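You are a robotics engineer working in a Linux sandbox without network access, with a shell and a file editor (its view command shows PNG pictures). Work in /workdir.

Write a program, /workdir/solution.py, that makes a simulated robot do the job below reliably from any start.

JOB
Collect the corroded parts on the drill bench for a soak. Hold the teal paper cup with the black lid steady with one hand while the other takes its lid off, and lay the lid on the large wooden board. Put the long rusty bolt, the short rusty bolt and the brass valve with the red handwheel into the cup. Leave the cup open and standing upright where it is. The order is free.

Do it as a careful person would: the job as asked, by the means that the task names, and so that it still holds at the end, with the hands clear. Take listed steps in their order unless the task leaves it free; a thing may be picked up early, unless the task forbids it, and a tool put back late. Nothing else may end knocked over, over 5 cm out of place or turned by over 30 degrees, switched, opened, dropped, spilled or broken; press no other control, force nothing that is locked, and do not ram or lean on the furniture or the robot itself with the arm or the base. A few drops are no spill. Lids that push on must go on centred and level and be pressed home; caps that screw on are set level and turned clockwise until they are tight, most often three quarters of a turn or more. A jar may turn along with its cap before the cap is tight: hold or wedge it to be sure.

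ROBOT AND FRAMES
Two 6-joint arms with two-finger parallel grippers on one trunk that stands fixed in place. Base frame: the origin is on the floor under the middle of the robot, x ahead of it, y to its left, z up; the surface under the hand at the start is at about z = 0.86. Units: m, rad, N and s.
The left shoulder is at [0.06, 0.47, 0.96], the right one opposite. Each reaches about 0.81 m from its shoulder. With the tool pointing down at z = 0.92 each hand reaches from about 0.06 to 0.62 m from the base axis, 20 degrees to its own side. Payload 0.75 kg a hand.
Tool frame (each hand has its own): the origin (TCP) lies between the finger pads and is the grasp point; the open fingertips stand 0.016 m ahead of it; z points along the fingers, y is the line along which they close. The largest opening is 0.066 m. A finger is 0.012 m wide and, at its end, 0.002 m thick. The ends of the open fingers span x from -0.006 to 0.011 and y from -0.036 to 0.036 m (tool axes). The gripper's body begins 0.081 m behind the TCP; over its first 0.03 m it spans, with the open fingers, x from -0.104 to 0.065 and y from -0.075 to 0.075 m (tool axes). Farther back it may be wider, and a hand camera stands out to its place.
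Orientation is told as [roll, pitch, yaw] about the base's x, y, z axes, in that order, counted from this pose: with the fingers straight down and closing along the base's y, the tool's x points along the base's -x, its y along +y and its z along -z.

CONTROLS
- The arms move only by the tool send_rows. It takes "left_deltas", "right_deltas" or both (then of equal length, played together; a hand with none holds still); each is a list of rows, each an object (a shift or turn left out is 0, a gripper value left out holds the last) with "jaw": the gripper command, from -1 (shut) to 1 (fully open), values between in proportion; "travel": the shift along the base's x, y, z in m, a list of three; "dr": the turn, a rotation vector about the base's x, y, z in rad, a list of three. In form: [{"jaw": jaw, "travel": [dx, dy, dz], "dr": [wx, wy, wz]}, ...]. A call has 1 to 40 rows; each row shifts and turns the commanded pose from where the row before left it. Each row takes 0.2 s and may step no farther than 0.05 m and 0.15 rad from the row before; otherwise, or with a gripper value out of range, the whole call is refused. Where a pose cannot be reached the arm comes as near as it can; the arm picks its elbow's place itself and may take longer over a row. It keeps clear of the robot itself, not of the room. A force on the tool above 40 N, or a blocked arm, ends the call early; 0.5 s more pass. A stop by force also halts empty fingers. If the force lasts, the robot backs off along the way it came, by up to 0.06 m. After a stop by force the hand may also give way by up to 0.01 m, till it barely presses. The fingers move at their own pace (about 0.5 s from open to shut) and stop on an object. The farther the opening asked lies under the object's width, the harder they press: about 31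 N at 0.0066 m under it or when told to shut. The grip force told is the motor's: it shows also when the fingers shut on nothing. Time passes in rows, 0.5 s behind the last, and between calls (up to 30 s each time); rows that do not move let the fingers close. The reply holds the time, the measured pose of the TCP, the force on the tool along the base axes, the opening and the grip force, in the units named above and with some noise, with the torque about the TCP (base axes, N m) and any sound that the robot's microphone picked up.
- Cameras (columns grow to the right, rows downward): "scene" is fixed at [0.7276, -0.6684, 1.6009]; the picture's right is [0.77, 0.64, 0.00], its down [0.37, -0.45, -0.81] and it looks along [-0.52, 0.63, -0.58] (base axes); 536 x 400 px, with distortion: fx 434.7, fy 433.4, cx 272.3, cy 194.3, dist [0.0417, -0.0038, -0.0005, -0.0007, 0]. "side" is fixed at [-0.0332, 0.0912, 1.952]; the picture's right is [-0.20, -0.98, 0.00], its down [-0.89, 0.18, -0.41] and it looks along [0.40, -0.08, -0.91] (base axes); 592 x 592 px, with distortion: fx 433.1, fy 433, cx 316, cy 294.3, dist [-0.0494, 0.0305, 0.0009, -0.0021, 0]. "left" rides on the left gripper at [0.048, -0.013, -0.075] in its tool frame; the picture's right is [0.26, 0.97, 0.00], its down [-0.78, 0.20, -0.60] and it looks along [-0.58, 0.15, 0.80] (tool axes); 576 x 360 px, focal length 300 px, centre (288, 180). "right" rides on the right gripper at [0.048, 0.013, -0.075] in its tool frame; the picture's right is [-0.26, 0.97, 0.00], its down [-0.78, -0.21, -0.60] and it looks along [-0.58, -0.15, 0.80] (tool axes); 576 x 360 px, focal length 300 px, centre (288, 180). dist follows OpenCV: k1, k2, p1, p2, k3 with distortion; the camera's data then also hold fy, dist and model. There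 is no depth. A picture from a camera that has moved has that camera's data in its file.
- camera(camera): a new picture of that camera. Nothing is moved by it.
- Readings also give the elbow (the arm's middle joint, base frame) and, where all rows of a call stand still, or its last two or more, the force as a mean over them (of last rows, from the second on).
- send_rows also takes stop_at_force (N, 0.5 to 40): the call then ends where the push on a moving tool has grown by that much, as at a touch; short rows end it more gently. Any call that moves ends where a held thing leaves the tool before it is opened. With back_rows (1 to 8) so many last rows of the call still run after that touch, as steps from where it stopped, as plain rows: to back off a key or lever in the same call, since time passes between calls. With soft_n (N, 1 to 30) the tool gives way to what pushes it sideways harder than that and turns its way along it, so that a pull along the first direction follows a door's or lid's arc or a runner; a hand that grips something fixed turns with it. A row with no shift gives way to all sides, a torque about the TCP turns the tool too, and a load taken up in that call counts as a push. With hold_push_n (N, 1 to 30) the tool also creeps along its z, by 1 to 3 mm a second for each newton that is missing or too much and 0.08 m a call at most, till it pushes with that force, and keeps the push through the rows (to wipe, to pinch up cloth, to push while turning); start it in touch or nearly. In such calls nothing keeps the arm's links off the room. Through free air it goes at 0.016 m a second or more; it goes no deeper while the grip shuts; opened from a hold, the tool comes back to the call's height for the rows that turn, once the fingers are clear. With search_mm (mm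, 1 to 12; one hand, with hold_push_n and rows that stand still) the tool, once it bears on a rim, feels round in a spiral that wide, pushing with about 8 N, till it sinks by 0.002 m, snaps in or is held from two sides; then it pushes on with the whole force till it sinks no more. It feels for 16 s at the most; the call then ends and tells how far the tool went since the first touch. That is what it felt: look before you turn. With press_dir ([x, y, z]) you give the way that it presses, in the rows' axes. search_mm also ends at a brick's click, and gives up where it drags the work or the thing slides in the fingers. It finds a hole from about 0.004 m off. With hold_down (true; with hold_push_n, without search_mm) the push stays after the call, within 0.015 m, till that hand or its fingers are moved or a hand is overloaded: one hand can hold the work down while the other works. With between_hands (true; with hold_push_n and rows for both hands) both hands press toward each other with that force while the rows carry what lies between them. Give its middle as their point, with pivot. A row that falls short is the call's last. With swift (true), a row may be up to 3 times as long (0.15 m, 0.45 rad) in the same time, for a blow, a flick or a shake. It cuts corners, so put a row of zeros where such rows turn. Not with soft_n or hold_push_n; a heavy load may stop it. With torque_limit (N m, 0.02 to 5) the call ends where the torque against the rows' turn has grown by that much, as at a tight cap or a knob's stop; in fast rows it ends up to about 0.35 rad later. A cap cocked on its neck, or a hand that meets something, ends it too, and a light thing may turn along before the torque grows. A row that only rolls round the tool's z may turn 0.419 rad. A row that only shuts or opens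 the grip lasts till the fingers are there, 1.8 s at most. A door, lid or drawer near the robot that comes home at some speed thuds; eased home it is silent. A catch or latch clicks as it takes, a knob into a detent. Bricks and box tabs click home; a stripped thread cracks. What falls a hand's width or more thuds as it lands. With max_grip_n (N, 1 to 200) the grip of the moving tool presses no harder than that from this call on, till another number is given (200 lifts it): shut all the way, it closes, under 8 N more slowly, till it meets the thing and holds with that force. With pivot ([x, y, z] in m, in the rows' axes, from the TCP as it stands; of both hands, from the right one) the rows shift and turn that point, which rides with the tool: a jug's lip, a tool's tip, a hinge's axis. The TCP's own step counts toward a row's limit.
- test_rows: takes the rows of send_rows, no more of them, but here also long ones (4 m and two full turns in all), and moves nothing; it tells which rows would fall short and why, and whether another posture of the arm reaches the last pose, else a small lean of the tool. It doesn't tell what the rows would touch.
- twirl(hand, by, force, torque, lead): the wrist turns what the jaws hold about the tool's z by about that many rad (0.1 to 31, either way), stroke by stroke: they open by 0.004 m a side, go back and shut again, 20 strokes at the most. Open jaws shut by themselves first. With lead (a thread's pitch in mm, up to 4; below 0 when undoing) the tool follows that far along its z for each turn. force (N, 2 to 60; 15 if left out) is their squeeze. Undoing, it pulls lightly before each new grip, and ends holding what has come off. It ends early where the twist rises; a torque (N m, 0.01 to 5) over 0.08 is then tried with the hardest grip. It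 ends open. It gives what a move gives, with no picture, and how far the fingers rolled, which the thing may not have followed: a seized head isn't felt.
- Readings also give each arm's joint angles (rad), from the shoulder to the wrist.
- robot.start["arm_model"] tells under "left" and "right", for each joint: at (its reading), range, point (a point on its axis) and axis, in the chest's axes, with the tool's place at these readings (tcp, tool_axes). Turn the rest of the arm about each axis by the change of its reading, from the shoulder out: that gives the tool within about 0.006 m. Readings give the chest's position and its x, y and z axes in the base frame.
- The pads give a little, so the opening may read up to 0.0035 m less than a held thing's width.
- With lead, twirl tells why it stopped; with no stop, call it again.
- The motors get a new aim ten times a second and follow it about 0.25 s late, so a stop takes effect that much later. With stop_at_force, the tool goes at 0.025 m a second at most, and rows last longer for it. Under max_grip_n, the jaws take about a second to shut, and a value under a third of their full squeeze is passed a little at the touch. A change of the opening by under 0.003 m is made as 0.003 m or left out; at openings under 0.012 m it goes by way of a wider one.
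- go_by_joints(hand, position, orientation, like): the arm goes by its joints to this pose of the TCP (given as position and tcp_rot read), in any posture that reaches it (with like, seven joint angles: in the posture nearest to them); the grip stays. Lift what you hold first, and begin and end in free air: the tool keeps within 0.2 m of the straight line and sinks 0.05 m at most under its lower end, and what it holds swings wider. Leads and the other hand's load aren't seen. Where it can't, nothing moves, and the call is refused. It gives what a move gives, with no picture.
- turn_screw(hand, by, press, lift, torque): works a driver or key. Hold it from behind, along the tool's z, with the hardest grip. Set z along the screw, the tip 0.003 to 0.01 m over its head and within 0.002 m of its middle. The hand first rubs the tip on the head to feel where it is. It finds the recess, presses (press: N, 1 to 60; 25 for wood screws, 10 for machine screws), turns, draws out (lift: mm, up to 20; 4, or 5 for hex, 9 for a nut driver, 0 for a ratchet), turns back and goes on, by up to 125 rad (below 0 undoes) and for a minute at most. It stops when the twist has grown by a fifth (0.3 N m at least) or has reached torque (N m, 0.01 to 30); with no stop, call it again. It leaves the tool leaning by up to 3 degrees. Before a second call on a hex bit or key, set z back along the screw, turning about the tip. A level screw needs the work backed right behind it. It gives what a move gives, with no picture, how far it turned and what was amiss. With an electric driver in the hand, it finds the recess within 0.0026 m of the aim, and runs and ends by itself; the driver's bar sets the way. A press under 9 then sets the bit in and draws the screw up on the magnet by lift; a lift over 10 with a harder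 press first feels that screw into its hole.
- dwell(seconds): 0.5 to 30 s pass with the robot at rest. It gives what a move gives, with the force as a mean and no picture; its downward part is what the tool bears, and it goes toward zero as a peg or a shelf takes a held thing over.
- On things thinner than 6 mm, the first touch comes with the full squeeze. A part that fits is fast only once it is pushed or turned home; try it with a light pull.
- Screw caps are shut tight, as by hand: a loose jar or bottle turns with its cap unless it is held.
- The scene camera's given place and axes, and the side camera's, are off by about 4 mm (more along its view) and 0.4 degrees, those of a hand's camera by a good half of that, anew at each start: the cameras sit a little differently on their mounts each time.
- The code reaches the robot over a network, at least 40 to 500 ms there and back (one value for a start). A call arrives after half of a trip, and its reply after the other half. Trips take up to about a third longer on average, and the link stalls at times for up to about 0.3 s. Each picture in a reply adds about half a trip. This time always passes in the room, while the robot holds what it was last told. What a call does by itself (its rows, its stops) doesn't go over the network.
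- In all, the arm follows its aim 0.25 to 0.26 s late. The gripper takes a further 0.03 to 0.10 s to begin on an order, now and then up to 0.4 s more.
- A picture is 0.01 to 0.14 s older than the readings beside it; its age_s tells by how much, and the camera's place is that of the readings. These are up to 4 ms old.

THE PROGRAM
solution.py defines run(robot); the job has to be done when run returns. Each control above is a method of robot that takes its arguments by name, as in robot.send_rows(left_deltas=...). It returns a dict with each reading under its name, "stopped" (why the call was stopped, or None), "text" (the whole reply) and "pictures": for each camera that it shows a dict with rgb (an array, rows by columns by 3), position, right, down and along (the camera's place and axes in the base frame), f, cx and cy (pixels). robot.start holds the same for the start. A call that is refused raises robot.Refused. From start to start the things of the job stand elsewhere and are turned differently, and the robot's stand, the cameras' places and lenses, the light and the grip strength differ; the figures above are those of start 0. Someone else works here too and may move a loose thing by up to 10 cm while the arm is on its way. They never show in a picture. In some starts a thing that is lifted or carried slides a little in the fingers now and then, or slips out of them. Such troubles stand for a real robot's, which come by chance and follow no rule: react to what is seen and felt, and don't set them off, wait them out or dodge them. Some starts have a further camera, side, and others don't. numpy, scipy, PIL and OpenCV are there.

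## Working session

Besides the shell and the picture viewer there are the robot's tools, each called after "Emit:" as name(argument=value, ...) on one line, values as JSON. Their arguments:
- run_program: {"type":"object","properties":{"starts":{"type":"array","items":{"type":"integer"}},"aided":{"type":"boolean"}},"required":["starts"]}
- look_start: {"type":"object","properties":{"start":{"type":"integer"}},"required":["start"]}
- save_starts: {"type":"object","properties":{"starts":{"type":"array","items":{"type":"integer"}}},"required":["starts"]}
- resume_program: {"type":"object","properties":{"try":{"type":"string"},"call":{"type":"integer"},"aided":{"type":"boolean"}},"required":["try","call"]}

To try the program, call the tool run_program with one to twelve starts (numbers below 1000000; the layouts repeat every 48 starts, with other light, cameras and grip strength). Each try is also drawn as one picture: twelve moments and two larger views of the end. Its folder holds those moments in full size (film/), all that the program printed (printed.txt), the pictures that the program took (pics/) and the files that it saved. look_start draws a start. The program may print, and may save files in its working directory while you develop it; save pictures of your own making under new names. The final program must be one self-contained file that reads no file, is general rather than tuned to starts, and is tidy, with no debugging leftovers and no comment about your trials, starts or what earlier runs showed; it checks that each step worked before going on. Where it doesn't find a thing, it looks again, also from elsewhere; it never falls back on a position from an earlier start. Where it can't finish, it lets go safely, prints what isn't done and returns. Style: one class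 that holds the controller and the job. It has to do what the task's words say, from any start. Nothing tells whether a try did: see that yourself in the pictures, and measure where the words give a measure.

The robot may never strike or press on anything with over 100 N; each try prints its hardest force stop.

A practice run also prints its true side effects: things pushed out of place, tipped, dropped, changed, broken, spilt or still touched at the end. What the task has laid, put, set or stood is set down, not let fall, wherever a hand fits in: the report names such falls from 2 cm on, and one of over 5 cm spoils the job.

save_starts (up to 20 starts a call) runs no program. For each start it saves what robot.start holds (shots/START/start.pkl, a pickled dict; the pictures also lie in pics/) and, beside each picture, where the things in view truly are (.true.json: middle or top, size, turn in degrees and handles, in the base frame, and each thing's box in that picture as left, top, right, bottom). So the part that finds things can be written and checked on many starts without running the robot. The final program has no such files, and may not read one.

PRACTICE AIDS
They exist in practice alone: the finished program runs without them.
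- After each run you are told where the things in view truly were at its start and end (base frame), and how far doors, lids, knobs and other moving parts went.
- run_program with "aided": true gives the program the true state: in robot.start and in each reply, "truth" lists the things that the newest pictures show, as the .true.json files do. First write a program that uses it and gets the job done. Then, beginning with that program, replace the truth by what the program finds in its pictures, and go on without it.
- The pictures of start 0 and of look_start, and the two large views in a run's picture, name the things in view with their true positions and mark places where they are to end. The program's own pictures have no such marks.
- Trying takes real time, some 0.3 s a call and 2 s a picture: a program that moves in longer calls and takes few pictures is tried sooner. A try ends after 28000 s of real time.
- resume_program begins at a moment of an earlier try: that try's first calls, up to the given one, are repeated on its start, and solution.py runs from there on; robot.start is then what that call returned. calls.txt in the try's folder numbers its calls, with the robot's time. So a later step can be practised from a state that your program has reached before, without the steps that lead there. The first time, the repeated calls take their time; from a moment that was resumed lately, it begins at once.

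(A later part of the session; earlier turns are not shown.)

```bash
cd /workdir && cat src/d_controller.py
```

```text
class SoakJob:
    """The controller of both arms, and the job."""

    def __init__(self, robot):
        self.robot = robot
        self.reading = robot.start
        self.cameras = [name for name in robot.start["pictures"] if name not in SIDE]
        self.state = np.zeros(29)
        self.doubt = np.diag(np.square(2 * ARM_DOUBT + [0.03, 0.03, 0.0005, 0.001, 0.001]))
        self.aim = {hand: self.read_joints(hand) for hand in SIDE}
        self.load = {hand: None for hand in SIDE}
        self.colours = {}
        self.views = []
        self.drill = None
        self.wood_votes = np.zeros(MAP.shape[:2])
        self.wood = self.wood_votes - 1         # how far each cell of the map lies inside the wood
        self.board = None                       # the same for the board alone
        self.parts = {}                         # those that have been found on the bench
        self.traces = []                        # places where there may be more
        self.wanted = list(PARTS)               # those that aren't in the cup yet
        self.cup_height = CUP_RIM + LID_HEIGHT
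        self.cup_home = None
        self.cup_turn = 0.0                     # by how much the cup has been turned since
        self.cup_held = False
        self.lid_loose = False
        self.lid = None                         # where it lies, once it has been laid down

    # ---------------------------------------------------------------------------- the estimate

    @property
    def cup(self):
        return self.state[CUP_STATE].copy()

    def errors(self, hand):
        return self.state[ARM_STATE[hand]]

    def read_joints(self, hand, place=None):
        """The joint readings, steadied by the more exact reading of the TCP's place."""
        q = np.delete(self.reading[f"{hand}_joint angles"], 2) * joint_signs(hand)
        jacobian = slope(lambda angles: forward(hand, angles)[0], q)
        miss = self.reading[f"{hand}_position"] - forward(hand, q)[0]
        return q + jacobian.T @ np.linalg.solve(jacobian @ jacobian.T + 0.01 * np.eye(3), miss)

    def joints(self, hand):
        return self.read_joints(hand) + self.errors(hand)[:6]

    def pose(self, hand):
        return forward(hand, self.joints(hand))[:2]

    def opening(self, hand):
        return self.reading[f"{hand}_opening"]

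    def balls(self, hand):
        return arm_balls(hand, self.joints(hand), self.opening(hand), self.load[hand])

    def learn(self, expected, measured, noise, gate=30.0):
        """An iterated Kalman update; a measurement that contradicts the estimate is turned down."""
        state = self.state
        for _ in range(3):
            jacobian = slope(expected, state)
            miss = measured - expected(state) + jacobian @ (state - self.state)
            weight = np.linalg.inv(jacobian @ self.doubt @ jacobian.T + noise)
            gain = self.doubt @ jacobian.T @ weight
            state = self.state + gain @ miss
        if miss @ weight @ miss > gate:
            return False
        self.state, self.doubt = state, self.doubt - gain @ jacobian @ self.doubt
        self.doubt = (self.doubt + self.doubt.T) / 2
        return True

    def doubt_cup(self, shift=0.1, lean=0.0):
        self.doubt[CUP_STATE, CUP_STATE] += np.diag(np.square([shift, shift, 0.03 * lean, lean, lean]))

    # --------------------------------------------------------------------------------- looking

    def look(self, camera, picture=None):
        view = make_view(picture or self.call("camera", camera=camera)["pictures"][camera])
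        if camera in SIDE:
            seat, seat_axes = camera_mount(camera)
            axes, q = view.axes @ seat_axes.T, self.read_joints(camera)
            exact = [p for p in inverse(camera, view.place - axes @ seat, axes) if np.abs(p - q).max() < 0.02]
            view.hand, view.read_q, view.opening = camera, exact[0] if exact else q, self.opening(camera)
            self.place_view(view)
            place, axes = self.pose(camera)
            for side in (1, -1):
                paint_hull(view.hidden, project(view, place + finger_points(view.opening, side) @ axes.T))
        for hand in SIDE:
            if hand != camera:
                paint_arm(view, self.balls(hand))
        view.hidden = grown(view.hidden, 5).astype(np.uint8)
        view.squash = self.cup_held * CUP_SQUASH * unit(self.pose("left")[1][:, 1] * [1, 1, 0])
        colours = bench_colours(view)
        unclipped = colours[colours.max(1) < 250]
        if len(unclipped) > 400 or camera not in self.colours and len(unclipped) > 20:
            self.colours.setdefault(camera, []).append(np.median(unclipped, 0))
        bench = np.median(self.colours.get(camera, [BENCH_COLOUR]), 0)
        balance(view, bench * (np.median(colours[:, 1]) / bench[1] if len(colours) > 100 else 1))
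        self.views.append(view)
        return view

    def place_view(self, view):
        if view.hand:
            view.place, view.axes = camera_pose(view.hand, view.read_q, self.errors(view.hand))

    def sight_cup(self, view):
        """Learns from a hand camera's view of the cup; tells whether it shows the cup at all."""
        def expected(state):
            place, axes = camera_pose(view.hand, view.read_q, state[ARM_STATE[view.hand]])
            change, cup = view.axes @ axes.T, state[CUP_STATE]
            axis = change @ cup_axes(cup)[:, 2]
            return np.r_[view.place + change @ (cup[:3] - place), axis[:2] / axis[2]]

        outlines = (fit_cup_outline(view, guess, [0.03, 0.03, 0.03, 0.08, 0.08])[0]
                    for guess in [self.cup] + cup_guesses(view))
        for rough in chain(outlines, [self.cup] * self.cup_held):
            fit = rough is not None and fit_cup_dots(view, rough)
            if not fit:
                continue
            noise = fit[1] + np.diag(np.square([0.0006] * 3 + [0.002] * 2))
            for shift, lean in ((0, 0), (0.1, 0), (0, 0.1)):
                self.doubt_cup(shift, lean)
                if self.learn(expected, fit[0], noise):
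                    view.cup_moved = shift + lean > 0
                    self.place_view(view)
                    return True
        return False

    def viewpoints(self, hand, target, headings, dips, rolls, distance):
        """Free arm postures whose camera sees the target between the fingers."""
        seat, seat_axes = camera_mount(hand)
        sight = unit(seat_axes @ [0.04 * -SIDE[hand], -0.12, 1])
        world, outward = self.world(hand), heading_of(target - SHOULDER[hand])
        found = []
        for heading, dip, roll in product(headings, dips, rolls):
            axes = tool_axes(outward + heading, dip, roll) @ about_y(np.arctan2(-sight[0], sight[2]))
            found += inverse(hand, target - axes @ (seat + distance * sight), axes)
        return [q for q in found if q[2] > 0.75 and abs(q[4]) > 0.2 and self.clearance(hand, q, world) > 0.03]

    # ---------------------------------------------------------------------------- keeping clear

    def world(self, hand, without=(), opening=None):
        """What this hand has to keep clear of; 'without' names what it is meant to touch."""
        other = self.balls(OTHER[hand])
        other[:, 3] = np.maximum(other[:, 3], 0.01)
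        balls = [other] + [part_balls(part) for name, part in self.parts.items() if name not in without]
        if self.lid is not None and "lid" not in without:
            balls.append(lid_balls(self.lid + 0.008 * UP, np.eye(3)))
        boxes = [ROOM, DRILL + self.drill] + ([] if "bench" in without else [CLUTTER])
        return SimpleNamespace(boxes=np.vstack(boxes), balls=np.vstack(balls), opening=opening or self.opening(hand),
                               load=None if "load" in without else self.load[hand], without=without, cup=self.cup)

    def clearance(self, hand, q, world):
        balls = arm_balls(hand, q, world.opening, world.load)
        body = np.vstack([balls[32:32 + len(GRIPPER)], balls[-11:]])
        over_bench, by_cup = (body if name in world.without else balls for name in ("bench", "cup"))
        aside, above = -map_value(self.wood, balls), balls[:, 2] - BOARD_TOP
        to_wood = np.hypot(np.maximum(aside, 0), np.maximum(above, 0)) + np.minimum(np.maximum(aside, above), 0)
        gaps = [(over_bench[:, 2] - over_bench[:, 3]).min() - TABLE, (to_wood - balls[:, 3]).min(),
                gap_to_boxes(np.delete(balls, [-4, -3], 0), world.boxes),
                gap_to_balls(balls, world.balls), gap_to_cup(by_cup, world.cup, self.cup_height)]
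        if gap_to_balls(balls[:-11], balls[-11:-5]) < 0 or gap_to_balls(balls[:-11], balls[-4:-2]) < 0:
            gaps.append(-0.01)
        return min(gaps)

    def route(self, hand, goal):
        """Postures that lead to the goal by straight joint moves through free air, or None."""
        start, world = self.joints(hand), self.world(hand)
        ends = [(forward(hand, q)[0], self.clearance(hand, q, world)) for q in (start, goal)]
        known = {}

        def free(first, last):
            key = first.tobytes() + last.tobytes()
            if key not in known:
                known[key] = all(
                    self.clearance(hand, q, world) > min(0.03, *(
                        gap - 0.004 + 0.15 * norm(forward(hand, q)[0] - place) for place, gap in ends))
                    for q in np.linspace(first, last, 2 + int(norm((last - first) * JOINT_SWEEP) / 0.02)))
            return known[key]

        def near(q):
            lifts = [q + [swing, back, bend, 0, 0, 0] for swing, back, bend in
                     product((0, -0.3, 0.3), (-0.15, -0.35, -0.6), (-0.25, 0, 0.3))]
            return [q] + [p for p in lifts if np.all((p > JOINT_LOW) & (p < JOINT_HIGH))
                          and self.clearance(hand, p, world) > 0.03]

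        if free(start, goal):
            return [goal]
        routes = [[start, out, back, goal] for out, back in product(near(start), near(goal))]
        for way in sorted(routes, key=lambda way: norm(np.diff(way, axis=0) * JOINT_SWEEP).sum()):
            if free(way[0], way[1]) and free(way[2], way[3]) and free(way[1], way[2]):
                return [q for before, q in zip(way, way[1:]) if q is not before]
        return None

    def plan(self, hand, options, world, margin=0.008, keep=4, from_here=False):
        """The best options, each a cost and poses to pass on straight lines, that the arm can follow."""
        start, plans = self.joints(hand), []
        rated = [(option.cost + 0.3 * norm((q - start) * JOINT_SWEEP), q, option)
                 for option in options for q in ([start] if from_here else inverse(hand, *option.poses[0]))]
        for cost, first, option in sorted(rated, key=lambda entry: entry[0]):
            if len(plans) >= keep and cost > sorted(plan.cost for plan in plans)[keep - 1]:
                break
            path = [first]
            for pose in option.poses[0 if from_here else 1:]:
                line = straight(hand, path[-1], *pose)
                if line is None:
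                    break
                path += line
            else:
                gap = min(self.clearance(hand, q, world) for q in path)
                if gap > margin:
                    elbow, wrist = np.abs(path).min(0)[[2, 4]]
                    cost += 20 * max(0.025 - gap, 0) + 2 * max(0.35 - wrist, 0) + 2 * max(0.8 - elbow, 0)
                    plans.append(SimpleNamespace(**{**vars(option), "cost": cost, "first": first}))
        return sorted(plans, key=lambda plan: plan.cost)[:keep]

    def begin(self, hand, plans):
        """Brings the arm to the first pose of the best plan that it can get to."""
        return next((plan for plan in plans if self.swing(hand, plan.first)), None)

    # ---------------------------------------------------------------------------------- moving

    def call(self, control, **arguments):
        reply = getattr(self.robot, control)(**arguments)
        self.reading = {**self.reading, **reply}
        for sound in re.findall(r"heard:.*", reply["text"]):
            for word in re.findall(r"pop|snap", sound):
                self.lid_loose = word == "pop"
        return reply

    def lead(self, hand, lead, before, q):
        """The motors' lead on the joints that takes up their play for the step to q."""
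        down, up = joint_play(hand, q)
        return np.where(q - before > 4e-4, np.maximum(lead, up), np.where(q - before < -4e-4, np.minimum(lead, down), lead))

    def swing(self, hand, goal):
        """Goes to a posture through free air; tells whether it got there."""
        way = self.route(hand, goal)
        for stop in way or ():
            start = self.joints(hand)
            legs = 1 + int(norm((stop - start) * JOINT_SWEEP) / 0.3)
            if not all(self.go_by_joints(hand, q) for q in np.linspace(start, stop, legs + 1)[1:]):
                return False
        return way is not None and np.abs(self.joints(hand) - goal).max() < 0.15

    def go_by_joints(self, hand, q):
        """One straight move of the joints; if the robot refuses it with a load, it is made by rows."""
        start, (down, up) = self.joints(hand), joint_play(hand, q)
        aim = q - self.errors(hand)[:6] + self.lead(hand, (down + up) / 2, start, q)
        place, axes, _ = forward(hand, aim)
        try:
            reply = self.call("go_by_joints", hand=hand, position=place.tolist(),
                              orientation=Rotation.from_matrix(axes @ TOOL_DOWN).as_euler("xyz").tolist(),
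                              like=np.insert(aim * joint_signs(hand), 2, 0).tolist())
        except self.robot.Refused:
            path = np.linspace(start, q, 2 + int(np.abs(q - start).max() / 0.08))
            return np.abs(path[:, 4]).min() > 0.12 and self.follow(hand, path[1:])
        self.aim[hand] = self.read_joints(hand) if reply["stopped"] else aim
        return not reply["stopped"]

    def rest(self, hand):
        return np.abs(self.joints(hand) - REST).max() < 0.15 or self.swing(hand, REST)

    def follow(self, hand, path, **options):
        """Moves along a joint path by rows; tells whether it ran to its end."""
        before, offsets = self.joints(hand), self.errors(hand)[:6]
        down, up = joint_play(hand, before)
        aim, rows = self.aim[hand], []
        lead = np.clip(aim + offsets - before, 1.5 * down - 0.02, 1.5 * up + 0.02)
        for q in path:
            lead = self.lead(hand, lead, before, q)
            (start, start_axes, _), (place, axes, _) = forward(hand, aim), forward(hand, q - offsets + lead)
            twist = turn_between(start_axes, axes)
            count = 1 + int(max(norm(place - start) / 0.045, norm(twist) / 0.14))
            rows += count * [{"travel": ((place - start) / count).tolist(), "dr": (twist / count).tolist()}]
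            before, aim = q, q - offsets + lead
        self.aim[hand] = aim
        return self.send(hand, rows + [{}], **options)

    def send(self, hand, rows, **options):
        for first in range(0, len(rows), 40):
            if self.call("send_rows", **{f"{hand}_deltas": rows[first:first + 40]}, **options)["stopped"]:
                self.aim[hand] = self.read_joints(hand)
                return False
        return True

    def glide(self, hand, place, axes=None, step=0.02, within=None):
        """Goes on a straight line to a pose, correcting till it is 'within' that of its place."""
        axes = self.pose(hand)[1] if axes is None else axes
        for _ in range(4):
            path = straight(hand, self.joints(hand), place, axes, step)
            if path is None or not self.follow(hand, path):
                return False
            if within is None or norm(self.pose(hand)[0] - place) < within:
                break
        return True

    def shift(self, hand, by, step=0.02):
        return self.glide(hand, self.pose(hand)[0] + by, step=step)

    def open(self, hand, opening=WIDE):
        self.send(hand, [{"jaw": 2 * opening / WIDE - 1}, {}, {}], max_grip_n=200)

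    def close(self, hand, force=200):
        """Shuts the fingers with at most this force and tells the opening."""
        self.send(hand, [{"jaw": -1}] + 4 * [{}], max_grip_n=force)
        for _ in range(6):
            before = self.opening(hand)
            self.send(hand, [{}])
            if abs(self.opening(hand) - before) < 0.0004:
                break
        return self.opening(hand)

    # ----------------------------------------------------------------------------- calibration

    def find_cup(self, views):
        """Sets the cup roughly from any view that shows it."""
        fits = [fit_cup_outline(view, guess, [0.04, 0.04, 0.002, 0.005, 0.005]) + (view,)
                for view in views for guess in cup_guesses(view)]
        fits = [(share + 0.3 * (view is views[0]), cup) for cup, share, view in fits if share > 0.15]
        if fits:
            self.state[CUP_STATE] = [*max(fits, key=lambda fit: fit[0])[1][:2], CUP_FOOT, 0, 0]
            self.doubt_cup()
        return bool(fits)

    def calibrate(self, hand, count):
        """Looks at the cup from the postures that tell most about the arm's joint offsets."""
        def worth(q):
            def expected(state):
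                place, axes = camera_pose(hand, q - self.errors(hand)[:6], state[ARM_STATE[hand]])
                cup = state[CUP_STATE]
                return np.r_[(cup[:3] - place) @ axes / 0.001, cup_axes(cup)[:, 2] @ axes / 0.003]
            jacobian = slope(expected, self.state)
            gain = np.linalg.slogdet(np.eye(6) + jacobian @ self.doubt @ jacobian.T)[1]
            return gain - 2.5 * norm((q - self.joints(hand)) * JOINT_SWEEP)

        sightings, been = 0, []
        for _ in range(2 * count + 2):
            options = []
            for distance in (0.24, 0.32, 0.4):
                if len(options) < 5:
                    options += [q for q in self.viewpoints(hand, self.cup[:3] + 0.085 * UP, (-0.7, -0.35, 0, 0.35, 0.7),
                                                           (0.25, 0.5, 0.75), (-1.5, -0.75, 0, 0.75, 1.5), distance)
                                if all(norm(q - p) > 0.7 for p in been)]
            for q in sorted(options, key=worth, reverse=True)[:8]:
                if self.swing(hand, q):
                    break
            been.append(self.joints(hand))
            sightings += self.sight_cup(self.look(hand))
            if sightings == count:
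                return True
        return False

    def calibrate_camera(self, hand):
        """Learns how the camera sits on its mount from where it sees the open fingers."""
        shifts = np.array([finger_edge_shifts(view) for view in self.views
                           if view.hand == hand and view.opening > WIDE - 0.001])
        for column, row in zip(shifts.T, finger_edge_slopes(hand)):
            seen = column[np.isfinite(column)]
            if len(seen) and np.sum(np.abs(seen - np.median(seen)) < 0.5) >= 2:
                self.learn(lambda state: row[None] @ state[ARM_STATE[hand]][6:], np.median(seen), np.eye(1), gate=16)

    # ------------------------------------------------------------------------ finding the things

    def past_cup(self, view):
        """A copy of a view, placed by the newest estimate, in which the cup counts as hidden."""
        view = SimpleNamespace(**{**vars(view), "hidden": view.hidden.copy()})
        self.place_view(view)
        outline = on_cup(self.cup, np.arange(12)[:, None] * np.pi / 6, np.array([0, self.cup_height]),
                         np.array([CUP_RADIUS, LID_RADIUS]) + 0.008)
        paint_hull(view.hidden, project(view, outline))
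        return view

    def find_drill(self):
        evidence = sum(drill_evidence(self.past_cup(view)) for view in self.views if view.hand != "right")
        places = DRILL_PLACES[evidence > evidence.max() - 0.001]
        self.drill = np.r_[places.min(0), places.max(0)]

    def notice(self, view):
        """Brings the wood's map and the parts' places up to date with a view."""
        view = self.past_cup(view)
        evidence = wood_evidence(view) * (1 if view.hand else 0.6)
        self.wood_votes = np.where(evidence != 0, 0.35 * self.wood_votes + evidence, self.wood_votes)
        wood = opened(closed(self.wood_votes > 0, 0.012), 0.044)
        wood |= self.board is not None and self.board > 0
        self.wood = np.minimum(distances(wood), 1) - np.minimum(distances(~wood), 1)
        for name, part in list(self.parts.items()) if view.hand else ():
            fit = fit_part(view, [part])
            if part.near and fit.found > 0.3 and fit.missed < 0.3 * fit.found:
                self.parts[name] = fit
            elif part.near and fit.missed > max(0.25, fit.found):
                del self.parts[name]
        names = [name for name in self.wanted if name not in self.parts or view.hand and not self.parts[name].near]
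        for name, fit in find_parts(view, names, self.wood).items():
            if all(gap_to_balls(part_balls(fit), part_balls(part)) > -0.006
                   for other, part in self.parts.items() if other != name and part.near):
                self.parts[name] = fit
        self.traces = find_traces(view, set(names) - set(self.parts), self.wood) + self.traces

    def look_at(self, place, distance=0.32):
        """A view of a place on the bench by a free hand, from where it hasn't been looked at before."""
        target, options = np.r_[place[:2], TABLE], []
        for hand in ("right",) if self.cup_held else SIDE:
            for q in self.viewpoints(hand, target, (-0.6, 0, 0.6), (0.9, 1.15, 1.4), (-2.4, -1.5, 0, 1.5, 2.4), distance):
                eye = camera_pose(hand, q - self.errors(hand)[:6], self.errors(hand))[0]
                behind_cup = gap_to_cup(np.c_[np.linspace(eye, target, 12), np.full(12, 0.04)], self.cup, CUP_RIM) < 0
                stale = any(norm(view.place - eye) < 0.05 for view in self.views[-8:])
                options.append((norm((q - self.joints(hand)) * JOINT_SWEEP) + norm((eye - target)[:2]) * 2
                                + behind_cup + stale + 0.4 * (hand == "left"), hand, q))
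        for _, hand, q in sorted(options, key=lambda option: option[0])[:6]:
            if self.swing(hand, q):
                view = self.look(hand)
                self.notice(view)
                if hand == "left":
                    self.rest("left")
                return view
        return None

    def survey(self, names, near=None):
        """Looks about till these parts have been seen from close by; tells whether they all were."""
        self.traces = []
        for camera in self.cameras:
            self.notice(self.look(camera))
        spots, visited = ([] if near is None else [near]) + SEARCH_SPOTS, []
        while spots and not all(name in self.parts and self.parts[name].near for name in names):
            rough = [part for part in self.parts.values() if part.name in names and not part.near]
            known = visited + [part.place for part in self.parts.values()]
            traces = [place for place in self.traces if all(norm(place - other) > 0.06 for other in known)]
            visited.append(rough[0].place if rough else traces[0] if traces else spots.pop(0))
            self.look_at(visited[-1])
            if rough and self.parts[rough[0].name] is rough[0]:
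                spots.insert(0, self.parts.pop(rough[0].name).place)
            spots = spots[:30 - len(visited)]
        return all(name in self.parts for name in names)

    def find_board(self):
        """Looks about for the board, and at it from close by."""
        for spot in [None] + SEARCH_SPOTS[::-1]:
            if spot is not None:
                self.look_at(spot, 0.36)
            if self.wood.max() > 0.045:
                self.look_at(MAP[self.wood > self.wood.max() - 0.01].mean(0), 0.36)
                self.board = fit_board(self.wood_votes)
                if self.board is not None:
                    self.wood = np.maximum(self.wood, self.board)
                    return True
        return False

    def board_stays(self):
        """Looks whether the board still lies where it did, and fits it anew if not."""
        for camera in self.cameras + ["right"]:
            self.notice(self.look(camera))
        board = fit_board(self.wood_votes)
        if board is None or np.abs(board - self.board)[self.board > 0].max() < 0.025:
            return True
        self.board = board
        return False
```

```bash
cd /workdir && cat src/e_job.py src/z_run.py; cat devrun.py exp.py lg.sh ed.py
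```

```text
    # --------------------------------------------------------------------------------- the cup

    def cup_grip(self, heading, back=0.0, up=0.0, place=None):
        """The left hand's pose about the cup's foot, the only place narrow enough for the fingers."""
        foot = np.r_[self.cup[:2] if place is None else place, TABLE + 0.028 + up]
        return foot - level(heading) * (CUP_LEAD + back), tool_axes(heading, 0.47)

    def see_cup(self, hand):
        """Sights the cup from where the hand is, else from elsewhere; tells whether it stood as thought."""
        before, view = self.cup, self.look(hand)
        if self.sight_cup(view):
            return norm(self.cup[:2] - before[:2]) < 0.015
        rough, share = fit_cup_outline(view, before, [0.03, 0.03, 0.003, 0.01, 0.01])
        if share > 0.6 and norm(rough[:2] - before[:2]) < 0.005:
            return True
        self.find_cup([self.look(camera) for camera in self.cameras])
        self.calibrate(hand, 1)
        return False

    def hold_cup(self):
        """Grips the cup so that the fingers close along the line on which the right hand will push."""
        for _ in range(0 if self.cup_held else 6):
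            self.open("left")
            outward = heading_of(self.cup[:3] - SHOULDER["left"])
            square = heading_of(self.cup[:3] - SHOULDER["right"]) - np.pi / 2
            options = [SimpleNamespace(heading=heading, cost=0.3 * abs(heading - outward) + abs(heading - square),
                                       poses=[self.cup_grip(heading, *at) for at in ((0.09, 0.05), (0.06, 0.004), (0, 0))])
                       for heading in outward + np.arange(-0.9, 1.3, 0.1)]
            grip = self.begin("left", self.plan("left", options, self.world("left", ("cup", "bench")), 0.004))
            if grip is None:
                self.rest("right")
                continue
            for back, up, within in ((0.06, 0.004, 0.003), (0.03, 0, 0.0012), (-0.002, 0, 0.002)):
                if not self.see_cup("left"):
                    break
                self.glide("left", *self.cup_grip(grip.heading, back, up), step=0.005, within=within)
            else:
                self.cup_held = True
                if self.grip_cup():
                    break
                self.release_cup()
        return self.cup_held

    def grip_cup(self):
        """Shuts the left hand on the cup, which centres it between the fingers."""
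        if self.close("left", CUP_GRIP) < 0.045:
            return False
        place, axes = self.pose("left")
        self.state[CUP_STATE] = [*(place + CUP_LEAD * level(heading_of(axes[:, 2])))[:2], CUP_FOOT, 0, 0]
        self.doubt_cup(0.003, 0.02)
        return True

    def regrip_cup(self):
        """Lets the cup settle on its foot and takes it again."""
        self.open("left")
        return self.grip_cup()

    def release_cup(self):
        """Lets go of the cup, backs away and looks how it stands."""
        if self.cup_held:
            self.open("left")
            back = -level(heading_of(self.pose("left")[1][:, 2]))
            self.shift("left", 0.06 * back + 0.004 * UP, 0.005)
            self.shift("left", 0.02 * back + 0.05 * UP)
            self.cup_held = False
            self.doubt_cup(0.003, 0.03)
            self.sight_cup(self.look("left"))

    def move_cup(self, places):
        """Slides the held cup to the best of these places, or lifts it over what lies in the way."""
        heading, options = heading_of(self.pose("left")[1][:, 2]), []
        for place, lift, by in product(places, (0.002, 0.07), np.arange(-0.9, 0.91, 0.3)):
            crowded = sum(max(0.14 - norm(part.place - place), 0) for part in self.parts.values())
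            poses = [self.cup_grip(heading, 0, lift), self.cup_grip(heading + by, 0, lift, place),
                     self.cup_grip(heading + by, 0, 0, place), self.cup_grip(heading + by, 0.05, 0.004, place)]
            cost = 5 * norm(place - self.cup[:2]) + 10 * (lift + crowded) + 2 * abs(self.cup_turn + by)
            options.append(SimpleNamespace(by=by, poses=poses, cost=cost))
        world = self.world("left", ("bench",))
        world.load, world.cup = in_tool(cup_balls(self.cup), *self.pose("left")), self.cup - [0, 0, 1, 0, 0]
        plans = self.plan("left", options, world, 0.0, from_here=True)
        if not plans:
            return False
        self.cup_turn += plans[0].by
        arrived = all(self.glide("left", *pose, step=0.005, within=0.002) for pose in plans[0].poses[:3])
        return self.regrip_cup() and arrived

    def bring_cup_in_reach(self):
        """Moves the cup toward the right hand if that can't get at its lid where it stands."""
        if norm(self.cup[:2] - SHOULDER["right"][:2]) < 0.78 and self.lid_plans():
            return True
        grid = MAP[::5, ::5, :2][self.wood[::5, ::5] < -0.06]
        reach, way = norm(grid - SHOULDER["right"][:2]), norm(grid - self.cup[:2])
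        places = grid[(reach > 0.66) & (reach < 0.75) & (grid[:, 0] > 0.345) & (way > 0.03) & (way < 0.35)]
        return self.move_cup(places) and self.calibrate("right", 2)

    # --------------------------------------------------------------------------------- the lid

    def by_lid(self, way, radius, up, aside=0.0, opening=WIDE):
        """The right hand's pose with its lower fingertip at a radius and a height from the rim's middle."""
        axes = cup_axes(self.cup) @ tool_axes(way.heading, LID_DIP, way.roll)
        tip = on_cup(self.cup, way.heading + np.pi, CUP_RIM + up, radius) + aside * axes[:, 0]
        return tip - TIP * axes[:, 2] + opening / 2 * axes[:, 1] * np.sign(axes[2, 1]), axes

    def lid_plans(self):
        outward = heading_of(self.cup[:3] - SHOULDER["right"])
        holding = self.pose("left")[1][:, 2]
        options = [SimpleNamespace(heading=heading, roll=roll, cost=0.5 * abs(heading - outward) + abs(level(heading) @ holding))
                   for heading in outward + np.arange(-0.6, 0.61, 0.1) for roll in (np.pi / 2, -np.pi / 2)]
        for way in options:
            way.poses = [self.by_lid(way, 0.09, -0.009, 0.025), self.by_lid(way, 0.042, -0.007),
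                         self.by_lid(way, 0.006, -0.004), self.by_lid(way, 0.02, 0.035)]
        return self.plan("right", options, self.world("right", ("cup",), WIDE))

    def prise_lid(self, way, press):
        """Sets the lower fingertip on the wall under the lid's edge and raises it by closing the grip."""
        self.glide("right", *self.by_lid(way, 0.057, -0.009), step=0.01, within=0.0015)
        self.glide("right", *self.by_lid(way, 0.0437 - press, -0.006), step=0.004, within=0.0012)
        for opening in np.arange(0.058, 0.02, -0.004):
            self.open("right", opening)
            if self.lid_loose:
                self.open("right", max(opening - 0.008, 0.024))
                break
        return self.lid_loose

    def take_lid(self, press):
        """Prises the lid's edge up, slides the lower finger under it and lifts it off in the grip."""
        self.open("right")
        way = self.begin("right", self.lid_plans())
        if way is None or not self.see_cup("right"):
            return False
        ahead = level(way.heading)
        self.prise_lid(way, press)
        for by, up in ((0.005, 0.002), (0.007, 0.001), (0.017, 0.002)):
            if self.lid_loose:
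                self.shift("right", by * ahead + up * UP, 0.002)
        if not self.lid_loose:
            self.glide("right", *self.by_lid(way, 0.09, -0.009), step=0.01)
            return False
        self.close("right", 10)
        self.shift("right", 0.04 * UP - 0.01 * ahead, 0.005)
        if not self.holds_lid():
            return False
        self.load["right"], self.cup_height = lid_balls(LID_LEAD * UP, np.eye(3)[:, [0, 2, 1]]), CUP_RIM
        return True

    def holds_lid(self):
        return 0.011 < self.opening("right") < 0.022

    def lay_plans(self, room, height):
        """Ways to lay the lid at a height, well inside a region of the map."""
        options, upper = [], np.sign(self.pose("right")[1][2, 1])
        cells = np.argwhere(room[::3, ::3] > LID_RADIUS + 0.012) * 3
        for cell, by, dip in product(cells[::1 + len(cells) // 40], np.arange(-0.9, 0.91, 0.3), (0.45, 0.55, 0.7)):
            spot = np.r_[MAP[tuple(cell)][:2], height]
            heading = heading_of(spot - SHOULDER["right"]) + by
            axes = max((tool_axes(heading, dip, roll) for roll in (np.pi / 2, -np.pi / 2)), key=lambda a: upper * a[2, 1])
            edge = spot + LID_RADIUS * level(heading) + 0.003 * UP
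            place = edge - (LID_LEAD + LID_RADIUS) * axes[:, 2] + 0.008 * upper * axes[:, 1]
            back = place - 0.035 * level(heading) + 0.004 * UP
            options.append(SimpleNamespace(
                spot=spot, cost=0.3 * abs(by) + 3 * dip + norm(spot - SHOULDER["right"]) - 20 * room[tuple(cell)],
                poses=[(place + 0.06 * UP, axes), (place, axes), (back, axes), (back + 0.06 * UP, axes)]))
        return self.plan("right", options, self.world("right", ("bench", "load"), WIDE), 0.004)

    def lay_lid(self, height):
        """Sets the lid's far edge down and lowers its near edge on the opening finger."""
        plan = self.begin("right", self.lay_plans(self.board if height == BOARD_TOP else self.bare_bench(), height))
        if plan is None or not (self.board_stays() and self.holds_lid()):
            return False
        self.glide("right", plan.poses[1][0] + 0.012 * UP, plan.poses[1][1], step=0.01, within=0.002)
        self.glide("right", *plan.poses[1], step=0.004)
        for opening in (0.025, 0.04, 0.055, WIDE):
            self.open("right", opening)
        self.load["right"], self.lid = None, plan.spot
        for pose in plan.poses[2:]:
            self.glide("right", *pose, step=0.005)
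        return True

    def lid_on_board(self):
        """Looks for the lid where it was laid; tells whether it lies wholly on the board."""
        for _ in range(0 if self.lid is None else 3):
            view = self.look_at(self.lid)
            lid = view and find_lid(self.past_cup(view), BOARD_TOP)
            if lid is not None:
                self.lid = lid
                return map_value(self.board, lid) > LID_RADIUS - 0.01
        return False

    def open_cup(self):
        """Takes the lid off and lays it on the board, or else on the bench; tells whether the cup is open."""
        for press in (0, 0.001, 0.002, 0.003, 0.004, 0.005):
            if self.bring_cup_in_reach() and self.take_lid(press) or self.lid_loose or not self.regrip_cup():
                break
        if self.load["right"] is None:
            return False
        for height in 4 * [BOARD_TOP] + 2 * [TABLE]:
            if self.holds_lid() and self.lay_lid(height):
                return True
        if not self.holds_lid():
            self.load["right"] = None
        return self.load["right"] is None

    def bare_bench(self):
        """How far each cell of the map lies inside the free part of the bench."""
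        things = [self.cup[:2]] + [part.place for part in self.parts.values()]
        return np.min([-self.wood, 0.2 - np.abs(MAP[..., 0] - 0.5), 0.3 - np.abs(MAP[..., 1] + 0.15)]
                      + [norm(MAP[..., :2] - place) - 0.06 for place in things], axis=0)

    # ------------------------------------------------------------------------------- the parts

    def part_grip(self, part, grip, back=0.0):
        """The pose that grips a part near one end, the fingers tilted toward its other end."""
        shape, end = PARTS[part.name], level(part.heading + grip.end)
        axes = turn(grip.lean * end) @ tool_axes(part.heading + grip.end + np.pi, np.pi / 2 - grip.tilt, grip.roll)
        point = part_pose(part)[0] + shape.grip * end
        fingers = np.vstack([finger_points(grip.wide, side) for side in (1, -1)]) @ axes.T
        depth = min((point[2] - part.support + fingers[:, 2].min()) / -axes[2, 2], -0.003)
        inward = unit((SHOULDER[grip.hand] - point) * [1, 1, 0])
        return point + (depth - back) * axes[:, 2] + 0.3 * max(back - 0.03, 0) * inward, axes

    def grasped(self, part, grip):
        """A gripped part as balls in the tool frame, and the way to its free end."""
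        place, axes = self.part_grip(part, grip)
        return in_tool(part_balls(part), place, axes), -level(part.heading + grip.end) @ axes

    def pick_plans(self, hand, part):
        """The best grips of a part that also suit for putting it into the cup."""
        options = []
        for end, roll, tilt, lean in product((0, np.pi), (0, np.pi), (0, 0.25, 0.5, 0.75), (0, -0.17, 0.17, -0.35, 0.35)):
            if part.name == "valve" and tilt < 0.2:
                continue
            grip = SimpleNamespace(hand=hand, end=end, roll=roll, tilt=tilt, lean=lean,
                                   wide=PARTS[part.name].wide - 0.03 * abs(lean))
            grip.cost = 0.3 * (end > 0 and part.name != "valve") + abs(tilt - 0.3) + 4 * abs(lean) + 0.1 * roll
            grip.poses = [self.part_grip(part, grip, back) for back in (0.09, 0.03, 0)]
            options.append(grip)
        plans = self.plan(hand, options, self.world(hand, ("bench", part.name), PARTS[part.name].wide), 0.004, 12)
        return [plan for plan in plans if self.drop_plans(hand, part.name, *self.grasped(part, plan), 1)][:4]

    def drop_plans(self, hand, name, load, down, keep=4):
        """Ways to lower a load, which hangs along 'down' (tool axes), as far into the cup as the hand gets."""
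        mouth, options = on_cup(self.cup, 0, CUP_RIM, 0), []
        outward = heading_of(mouth - SHOULDER[hand])
        mouth += PARTS[name].aside * level(heading_of(mouth - SHOULDER["right"]) + np.pi / 2)
        for by, slant in product(np.arange(-1.2, 1.21, 0.15), (0, -0.15) if name == "valve" else (0, -0.15, -0.3, 0.15)):
            dip = np.arcsin(down[2]) + slant
            axes = tool_axes(outward + by, dip, 0 if down[0] > 0 else np.pi)
            balls = load[:, :3] @ axes.T
            middle = ((balls + load[:, 3:]).max(0) + (balls - load[:, 3:]).min(0)) / 2
            reach = 0.044 + middle @ -level(outward + by)
            low = max(0.018 + 0.18 * reach - reach * np.tan(dip), 0.016 * np.sin(dip) - 0.02)
            place = mouth - middle * [1, 1, 0] + low * UP
            above = place + (0.018 - low - (balls[:, 2] - load[:, 3]).min()) * UP
            away = place + 0.03 * UP - 0.05 * axes[:, 2]
            options.append(SimpleNamespace(cost=0.5 * abs(by) + 2 * abs(slant),
                                           poses=[(above, axes), (place, axes), (away, axes)]))
        return self.plan(hand, options, self.world(hand, ("cup", "load"), 0.04), 0.004, keep)

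    def holds(self, hand, name):
        low, high = PARTS[name].held
        return low < self.opening(hand) < high

    def pick(self, hand, name):
        """Takes a part from the bench; returns its grip, or None if it has moved or isn't held."""
< truncated lines 266-267 >
...ck_plans(hand, planned))
        if grip is None:
            return None
        self.open(hand, grip.wide)
        for back, step in ((0.03, 0.01), (0, 0.004)):
            self.notice(self.look(hand))
            part = self.parts.get(name)
            if part is None or norm(part.place - planned.place) > 0.012 or np.cos(part.heading - planned.heading) < 0.97:
                self.glide(hand, *grip.poses[0])
                return None
            self.glide(hand, *self.part_grip(part, grip, back), step=step, within=0.0015)
        self.close(hand)
        if not self.holds(hand, name):
            self.open(hand, grip.wide)
        grip.poses = [self.part_grip(part, grip, back) for back in (0.09, 0.03, 0)]
        for pose in grip.poses[1::-1]:
            self.glide(hand, *pose, step=0.008)
        del self.parts[name]
        if not self.holds(hand, name):
            return None
        self.load[hand], grip.down = self.grasped(part, grip)
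        return grip

    def put_in_cup(self, hand, name, grip):
        plan = self.begin(hand, self.drop_plans(hand, name, self.load[hand], grip.down))
        if plan is None or not self.holds(hand, name):
            return False
        self.glide(hand, *plan.poses[0], step=0.01, within=0.002)
        self.glide(hand, *plan.poses[1], step=0.006, within=0.004)
        if norm(self.pose(hand)[0] - plan.poses[1][0]) > 0.012:
            self.glide(hand, *plan.poses[0], step=0.01)
            return False
        self.open(hand, self.opening(hand) + 0.018)
        self.load[hand] = None
        self.glide(hand, *plan.poses[2], step=0.01)
        return True

    def put_back(self, hand, name, grip):
        """Sets a part down where it was taken, if the hand still holds it."""
        if self.holds(hand, name) and self.swing(hand, grip.first):
            for pose in grip.poses:
                self.glide(hand, *pose, step=0.008, within=0.003)
            self.open(hand, grip.wide)
            self.glide(hand, *grip.poses[0])
        self.load[hand] = None

    def collect(self, name):
        """Puts a part into the cup: by the right hand while the left steadies the cup, else by either."""
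        place = None
        for _ in range(6):
            if not (name in self.parts and self.parts[name].near or self.survey([name], place)):
                return False
            place, hand = self.parts[name].place, "right"
            if not self.pick_plans(hand, self.parts[name]):
                self.release_cup()
                self.rest("left")
                if not self.pick_plans(hand, self.parts[name]):
                    hand = "left"
                    self.rest("right")
                    self.calibrate(hand, 1)
            grip = self.pick(hand, name)
            if grip is not None and self.put_in_cup(hand, name, grip):
                self.wanted.remove(name)
                return True
            if grip is not None:
                self.put_back(hand, name, grip)
        return False

    def look_for_strays(self):
        """Looks over the bench and beside the cup; a part that is seen there is wanted again."""
        missing, self.wanted = self.wanted, list(PARTS)
        self.survey([])
        self.look_at(self.cup[:2] + 0.1 * unit(SHOULDER["right"][:2] - self.cup[:2]))
        for part in list(self.parts.values()):
            if not part.near:
                self.look_at(part.place)
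        self.parts = {name: part for name, part in self.parts.items() if part.near}
        self.wanted = [name for name in PARTS if name in missing or name in self.parts]

    def fill_cup(self):
        for _ in range(3):
            for name in list(self.wanted):
                self.collect(name)
            self.look_for_strays()
            if not self.parts:
                break

    # --------------------------------------------------------------------------------- the job

    def prepare(self):
        """Finds the cup and the drill, calibrates both arms and surveys the bench."""
        views = [self.look(camera, self.reading["pictures"][camera]) for camera in self.cameras + list(SIDE)]
        for swing in (0, 0.5, 0.9, None):
            self.find_drill()
            if self.find_cup(views):
                break
            if swing is None:
                return False
            for hand in SIDE:
                self.swing(hand, REST - [swing * SIDE[hand], 0, 0, 0, 0, 0])
            views = [self.look(camera) for camera in self.cameras + list(SIDE)]
        for hand in SIDE:
            self.find_drill()
            if not self.calibrate(hand, 4):
                return False
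            self.calibrate_camera(hand)
            self.rest("left")
        self.find_drill()
        for view in views[:len(self.cameras)]:
            self.notice(view)
        self.survey(self.wanted)
        return self.find_board()

    def leave_cup(self):
        """Stands the cup back if it had to be moved and clears the hands; tells whether it stands as it stood."""
        self.rest("right")
        stands = self.cup_home is not None
        if stands and norm(self.cup[:2] - self.cup_home) > 0.015 and self.hold_cup():
            self.move_cup([self.cup_home])
        self.release_cup()
        stands = stands and (self.sight_cup(self.look("left")) or self.calibrate("left", 1))
        self.rest("left")
        return stands and norm(self.cup[3:]) < 0.1 and norm(self.cup[:2] - self.cup_home) < 0.03

    def work(self):
        is_open = lid_laid = False
        if self.prepare() and self.hold_cup():
            self.cup_home = self.cup[:2]
            is_open = self.open_cup()
        if is_open:
            self.fill_cup()
            lid_laid = self.lid_on_board()
        steps = {"opening the cup": is_open, "laying the lid on the board": lid_laid,
                 **{f"putting the {name} into the cup": name not in self.wanted for name in PARTS},
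                 "leaving the cup upright in its place": self.leave_cup()}
        undone = [step for step, done in steps.items() if not done]
        print("Not done, or not seen to be: " + "; ".join(undone) if undone else "The job is done.")


def run(robot):
    SoakJob(robot).work()
"""dev wrapper: builds the program from src/ and adds logging against the truth"""
import glob,pickle,time,traceback,sys
exec(compile(''.join(open(f).read() for f in sorted(glob.glob('/workdir/src/[a-y]_*.py'))),'/workdir/main.py','exec'))
open('/workdir/main.py','w').write(''.join(open(f).read() for f in sorted(glob.glob('/workdir/src/[a-z]_*.py'))))
np.set_printoptions(precision=4,suppress=True,linewidth=220)
A=np.array
SHORT={'paper coffee cup':'cup','cup lid':'lid','oak board':'board','long rusty bolt':'long bolt','short rusty bolt':'short bolt','tarnished brass valve':'valve'}
def mm(v): return str((A(v)*1000).round(0).astype(int).tolist()).replace(' ','')
class Dev(SoakJob):
    def __init__(s,robot):
        s.truth={}; s.n=0; s.depth=0; s.keep=[]; s.watch=()
        if 'pictures' not in robot.start or 'scene' not in robot.start['pictures']: robot.start['pictures']={'scene':None,'side':None}
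        s.take(robot.start); super().__init__(robot)
    def take(s,r):
        for t in r.get('truth',[]): s.truth[SHORT.get(t['name'],t['name'])]=t
    def p(s,*a):
        with open('log.txt','a') as f: print(f"{s.n:3d} {s.reading['time']:5.0f}"+' '*s.depth,*a,file=f)
    def tr(s,*names): return ' '.join(f"{n}{mm(s.truth[n]['centre'])}y{s.truth[n]['yaw']:.0f}t{s.truth[n]['tilt']}" for n in names or ('cup','lid') if n in s.truth)
    def show(s,h,tag=''):
        p,R=s.pose(h); s.p(tag,h[0],mm(p),'F',np.round(s.reading[h+'_contact_force'],0),'op',s.opening(h),s.reading[h+'_grasp_force'],s.tr(*s.watch))
    def call(s,control,**k):
        try: r=super().call(control,**k)
        except s.robot.Refused as e: s.p('REFUSED',control,e,*([np.degrees(s.joints(k['hand'])).round(),np.degrees(np.delete(k['like'],2)*joint_signs(k['hand'])).round()] if 'hand' in k else [])); raise
        s.n+=1; s.take(r)
        extra=[l for l in r['text'].split('\n') if not l.startswith(('left_','right_','time','chest','stops so far')) and 'joints allow' not in l and control!='camera']
        if extra or r['stopped']: s.p('NOTE',control,(r['stopped'] or '')[:50],[e[:50] for e in extra if 'stopped' not in e],*([mm(s.pose(k['hand'])[0]),np.degrees(s.joints(k['hand'])).round(),s.reading[k['hand']+'_contact_force']] if 'hand' in k else []))
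        s.track(control)
        return r
    def track(s,control):
        name=s.watch[1] if len(s.watch)>1 else 'lid'; t=s.truth.get(name)
        for h in SIDE:
            if t and s.opening(h)<.034 and s.reading[h+'_grasp_force']>5:
                p,R=s.pose(h); c=(A(t['centre'])-p)@R
                if norm(c)<.1 and (getattr(s,'inhand',None) is None or norm(c-s.inhand)>.004): s.inhand=c; s.p('inhand',name,control,mm(c),'op',s.opening(h),s.reading[h+'_grasp_force'],'dip',round(np.degrees(np.arcsin(-R[2,2]))),'xup',round(R[2,0],2),'t',t['tilt'])
    def look(s,camera,picture=None):
        v=super().look(camera,picture); v.camera=camera; v.n=s.n; v.truth=dict(s.truth); return v
    def sight_cup(s,v):
        ok=super().sight_cup(v); s.p('sight',v.camera,ok,getattr(v,'cup_moved',''),round(getattr(v,'flattened',0),2),mm(on_cup(s.cup,0,.0785,0)),np.degrees(s.cup[3:]).round(1),s.tr('cup')); return ok
    def cal(s):
        for h in SIDE:
            e=s.errors(h); sd=np.sqrt(np.diag(s.doubt))[ARM_STATE[h]]; s.p('cal',h,np.degrees(e[:6]).round(2),(e[6:9]*1000).round(1),'sd',np.degrees(sd[:6]).round(2),(sd[6:9]*1000).round(1))
    def dump(s,name='snap'):
        d={k:v for k,v in vars(s).items() if k not in('robot','views','keep') and not callable(v)}; d['reading']={k:v for k,v in s.reading.items() if k!='pictures'}
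        pickle.dump(d,open(name+'.pkl','wb'))
    def restore(s,path):
        d=pickle.load(open(path,'rb')); d.pop('reading'); vars(s).update(d)
    def dump_views(s):
        for v in s.views: s.place_view(v)
        pickle.dump(s.colours,open('colours.pkl','wb'))
        pickle.dump([{k:(x.astype(np.uint8) if k=='rgb' else x) for k,x in vars(v).items() if k not in('light','red','blue','teal','bench','wood','grey','rust','brass','wheel')} for v in s.views],open('views.pkl','wb'))
def _short(x):
    if isinstance(x,SimpleNamespace): return '{'+' '.join(f'{k}={v:.2f}' for k,v in vars(x).items() if k in('end','roll','tilt','lean','heading') )+'}' if not hasattr(x,'rgb') else 'view'
    if isinstance(x,np.ndarray): return mm(x) if x.size<4 else '..'
    return '' if callable(x) else str(x)
def _wrap(n):
    f=getattr(SoakJob,n)
    def g(s,*a,**k):
        if n in('pick','put_in_cup'): s.watch=('cup',a[1])
        elif n in('take_lid','lay_lid','hold_cup','move_cup'): s.watch=()
        s.depth+=1; t0=time.process_time(); n0=s.n
        try: r=f(s,*a,**k)
        finally: s.depth-=1
        if s.n>n0 or r is False or r is None: s.p(f'<{n}({",".join(map(_short,a))})',_short(r),f'from {n0}',s.tr(*s.watch) if n not in('look_at','survey','calibrate','rest') else '')
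        if n=='calibrate' and a[0]=='right' and a[1]>1: s.cal()
        if n in('prepare',): s.p('drill',mm(s.drill),s.truth.get('drill press table',{}).get('centre')); s.dump('prep')
        if n in('hold_cup','bring_cup_in_reach','open_cup','collect') and s.n>n0: s.dump(f'snap{s.n}')
        return r
    setattr(Dev,n,g)
for _n in 'prepare calibrate survey find_board look_at hold_cup release_cup move_cup regrip_cup bring_cup_in_reach take_lid lay_lid lid_on_board open_cup pick put_in_cup put_back collect rest look_for_strays leave_cup'.split(): _wrap(_n)
def _notice(s,v):
    old=dict(s.parts); SoakJob.notice(s,v); out=[]
    for n in PARTS:
        p=s.parts.get(n); t=s.truth.get(n)
        if p is not old.get(n):
            if p is None: out.append(n[0]+':LOST'); continue
            a=(np.degrees(p.heading)-t['yaw'])%360-180 if t else 0
            if n=='valve': a=(a+90)%180-90
            out.append(f"{n[0]}:{mm(p.place-t['centre'][:2]) if t else '?'}{a:.0f}d"+(f' r{p.roll:.0f}' if p.roll else '')+f' f{p.found:.2f}m{p.missed:.2f}b{p.beside:.2f}c{p.clear:.2f}')
    v.noticed=(s.cup,s.cup_height,old); s.p('notice',v.camera,f'w{s.wood.max():.3f}',*out)
Dev.notice=_notice
def _close(s,h,*a):
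    r=SoakJob.close(s,h,*a); s.show(h,'closed'); return r
Dev.close=_close
def main(robot,f=None):
    j=Dev(robot)
    try: (f or Dev.work)(j)
    except Exception: j.p(traceback.format_exc()); raise
    finally: j.p('END',j.wanted,f'cpu{time.process_time():.0f}',j.tr('cup','lid',*PARTS)); j.dump_views()
from devrun import *
def resume(j,path):
    j.restore('/workdir/runs/'+path+'.pkl'); j.depth=0; j.lid_loose=False
    if not hasattr(j,'board') or j.board is None: j.board=fit_board(j.wood_votes)
def verbose(j):
    p0,R0=j.pose('left')
    for n in ('glide','open','close'):
        def w(h,*a,_f=getattr(j,n),_n=n,**k):
            r=_f(h,*a,**k)
            p,R=j.pose(h); tip=p+TIP*R[:,2]-j.opening(h)/2*R[:,1]*np.sign(R[2,1]); d=tip-on_cup(j.cup,0,CUP_RIM,0)
            j.p(_n,r,f'tip r{norm(d[:2])*1000:.1f} b{np.degrees(heading_of(d)):.0f} z{d[2]*1000:.1f}',j.opening(h),j.reading[h+'_grasp_force'],j.tr(),'L',mm(j.pose('left')[0]-p0),np.degrees(turn_between(R0,j.pose('left')[1])).round(1),j.opening('left')); return r
        setattr(j,n,w)
def goto(j,h,q):
    place,axes,_=forward(h,q)
    try:
        j.robot.go_by_joints
        r=j.call("go_by_joints", hand=h, position=place.tolist(),orientation=Rotation.from_matrix(axes @ TOOL_DOWN).as_euler("xyz").tolist(),like=np.insert(q * joint_signs(h), 2, 0).tolist())
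        j.p('went',np.degrees(q).round(),np.degrees(j.read_joints(h)).round()); return True
    except j.robot.Refused: return False
#!/bin/bash
# lg.sh N [pattern-to-drop]: the last N logs from 'prepare' on
for r in $(ls -d runs/* | tail -$1); do echo "== $r: $(tail -1 $r/printed.txt)"; grep -E "NOTE|REFUSED|False  |LOST" $r/log.txt | awk -v n=$(grep -m1 '<prepare' $r/log.txt | awk '{print $1}') '$1<n' | cut -c1-150; sed -n '/<prepare/,$p' $r/log.txt | grep -vE "${2:-<rest|<look_at|notice [a-z]* w0.[0-9]*$|sight [a-z]* True False|<collect|drill|<survey\(\[\]|<release|<open_cup|<leave|<prepare|closed l|<regrip}" | sed -E 's/ f[01]\.[0-9]+m[01]\.[0-9]+b[01]\.[0-9]+c[01]\.[0-9]+//g; s/ w0\.[0-9]+//; s/,\{end[^}]*\}//; s/ from [0-9]+//; s/  +/ /g' | cut -c1-${W:-170}; done
def sub(f,a,b):
    f='/workdir/src/'+{'a':'a_geometry.py','b':'b_vision.py','c':'c_things.py','d':'d_controller.py','e':'e_job.py','z':'z_run.py'}[f] if len(f)==1 else f
    s=open(f).read(); assert s.count(a)==1,(f,s.count(a),a); open(f,'w').write(s.replace(a,b))
def between(f,a,z,b):
    f='/workdir/src/'+{'a':'a_geometry.py','b':'b_vision.py','c':'c_things.py','d':'d_controller.py','e':'e_job.py','z':'z_run.py'}[f] if len(f)==1 else f
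    s=open(f).read(); assert s.count(a)==1,(f,s.count(a),a); i=s.index(a); k=s.index(z,i) if z else len(s); open(f,'w').write(s[:i]+b+s[k:])
```

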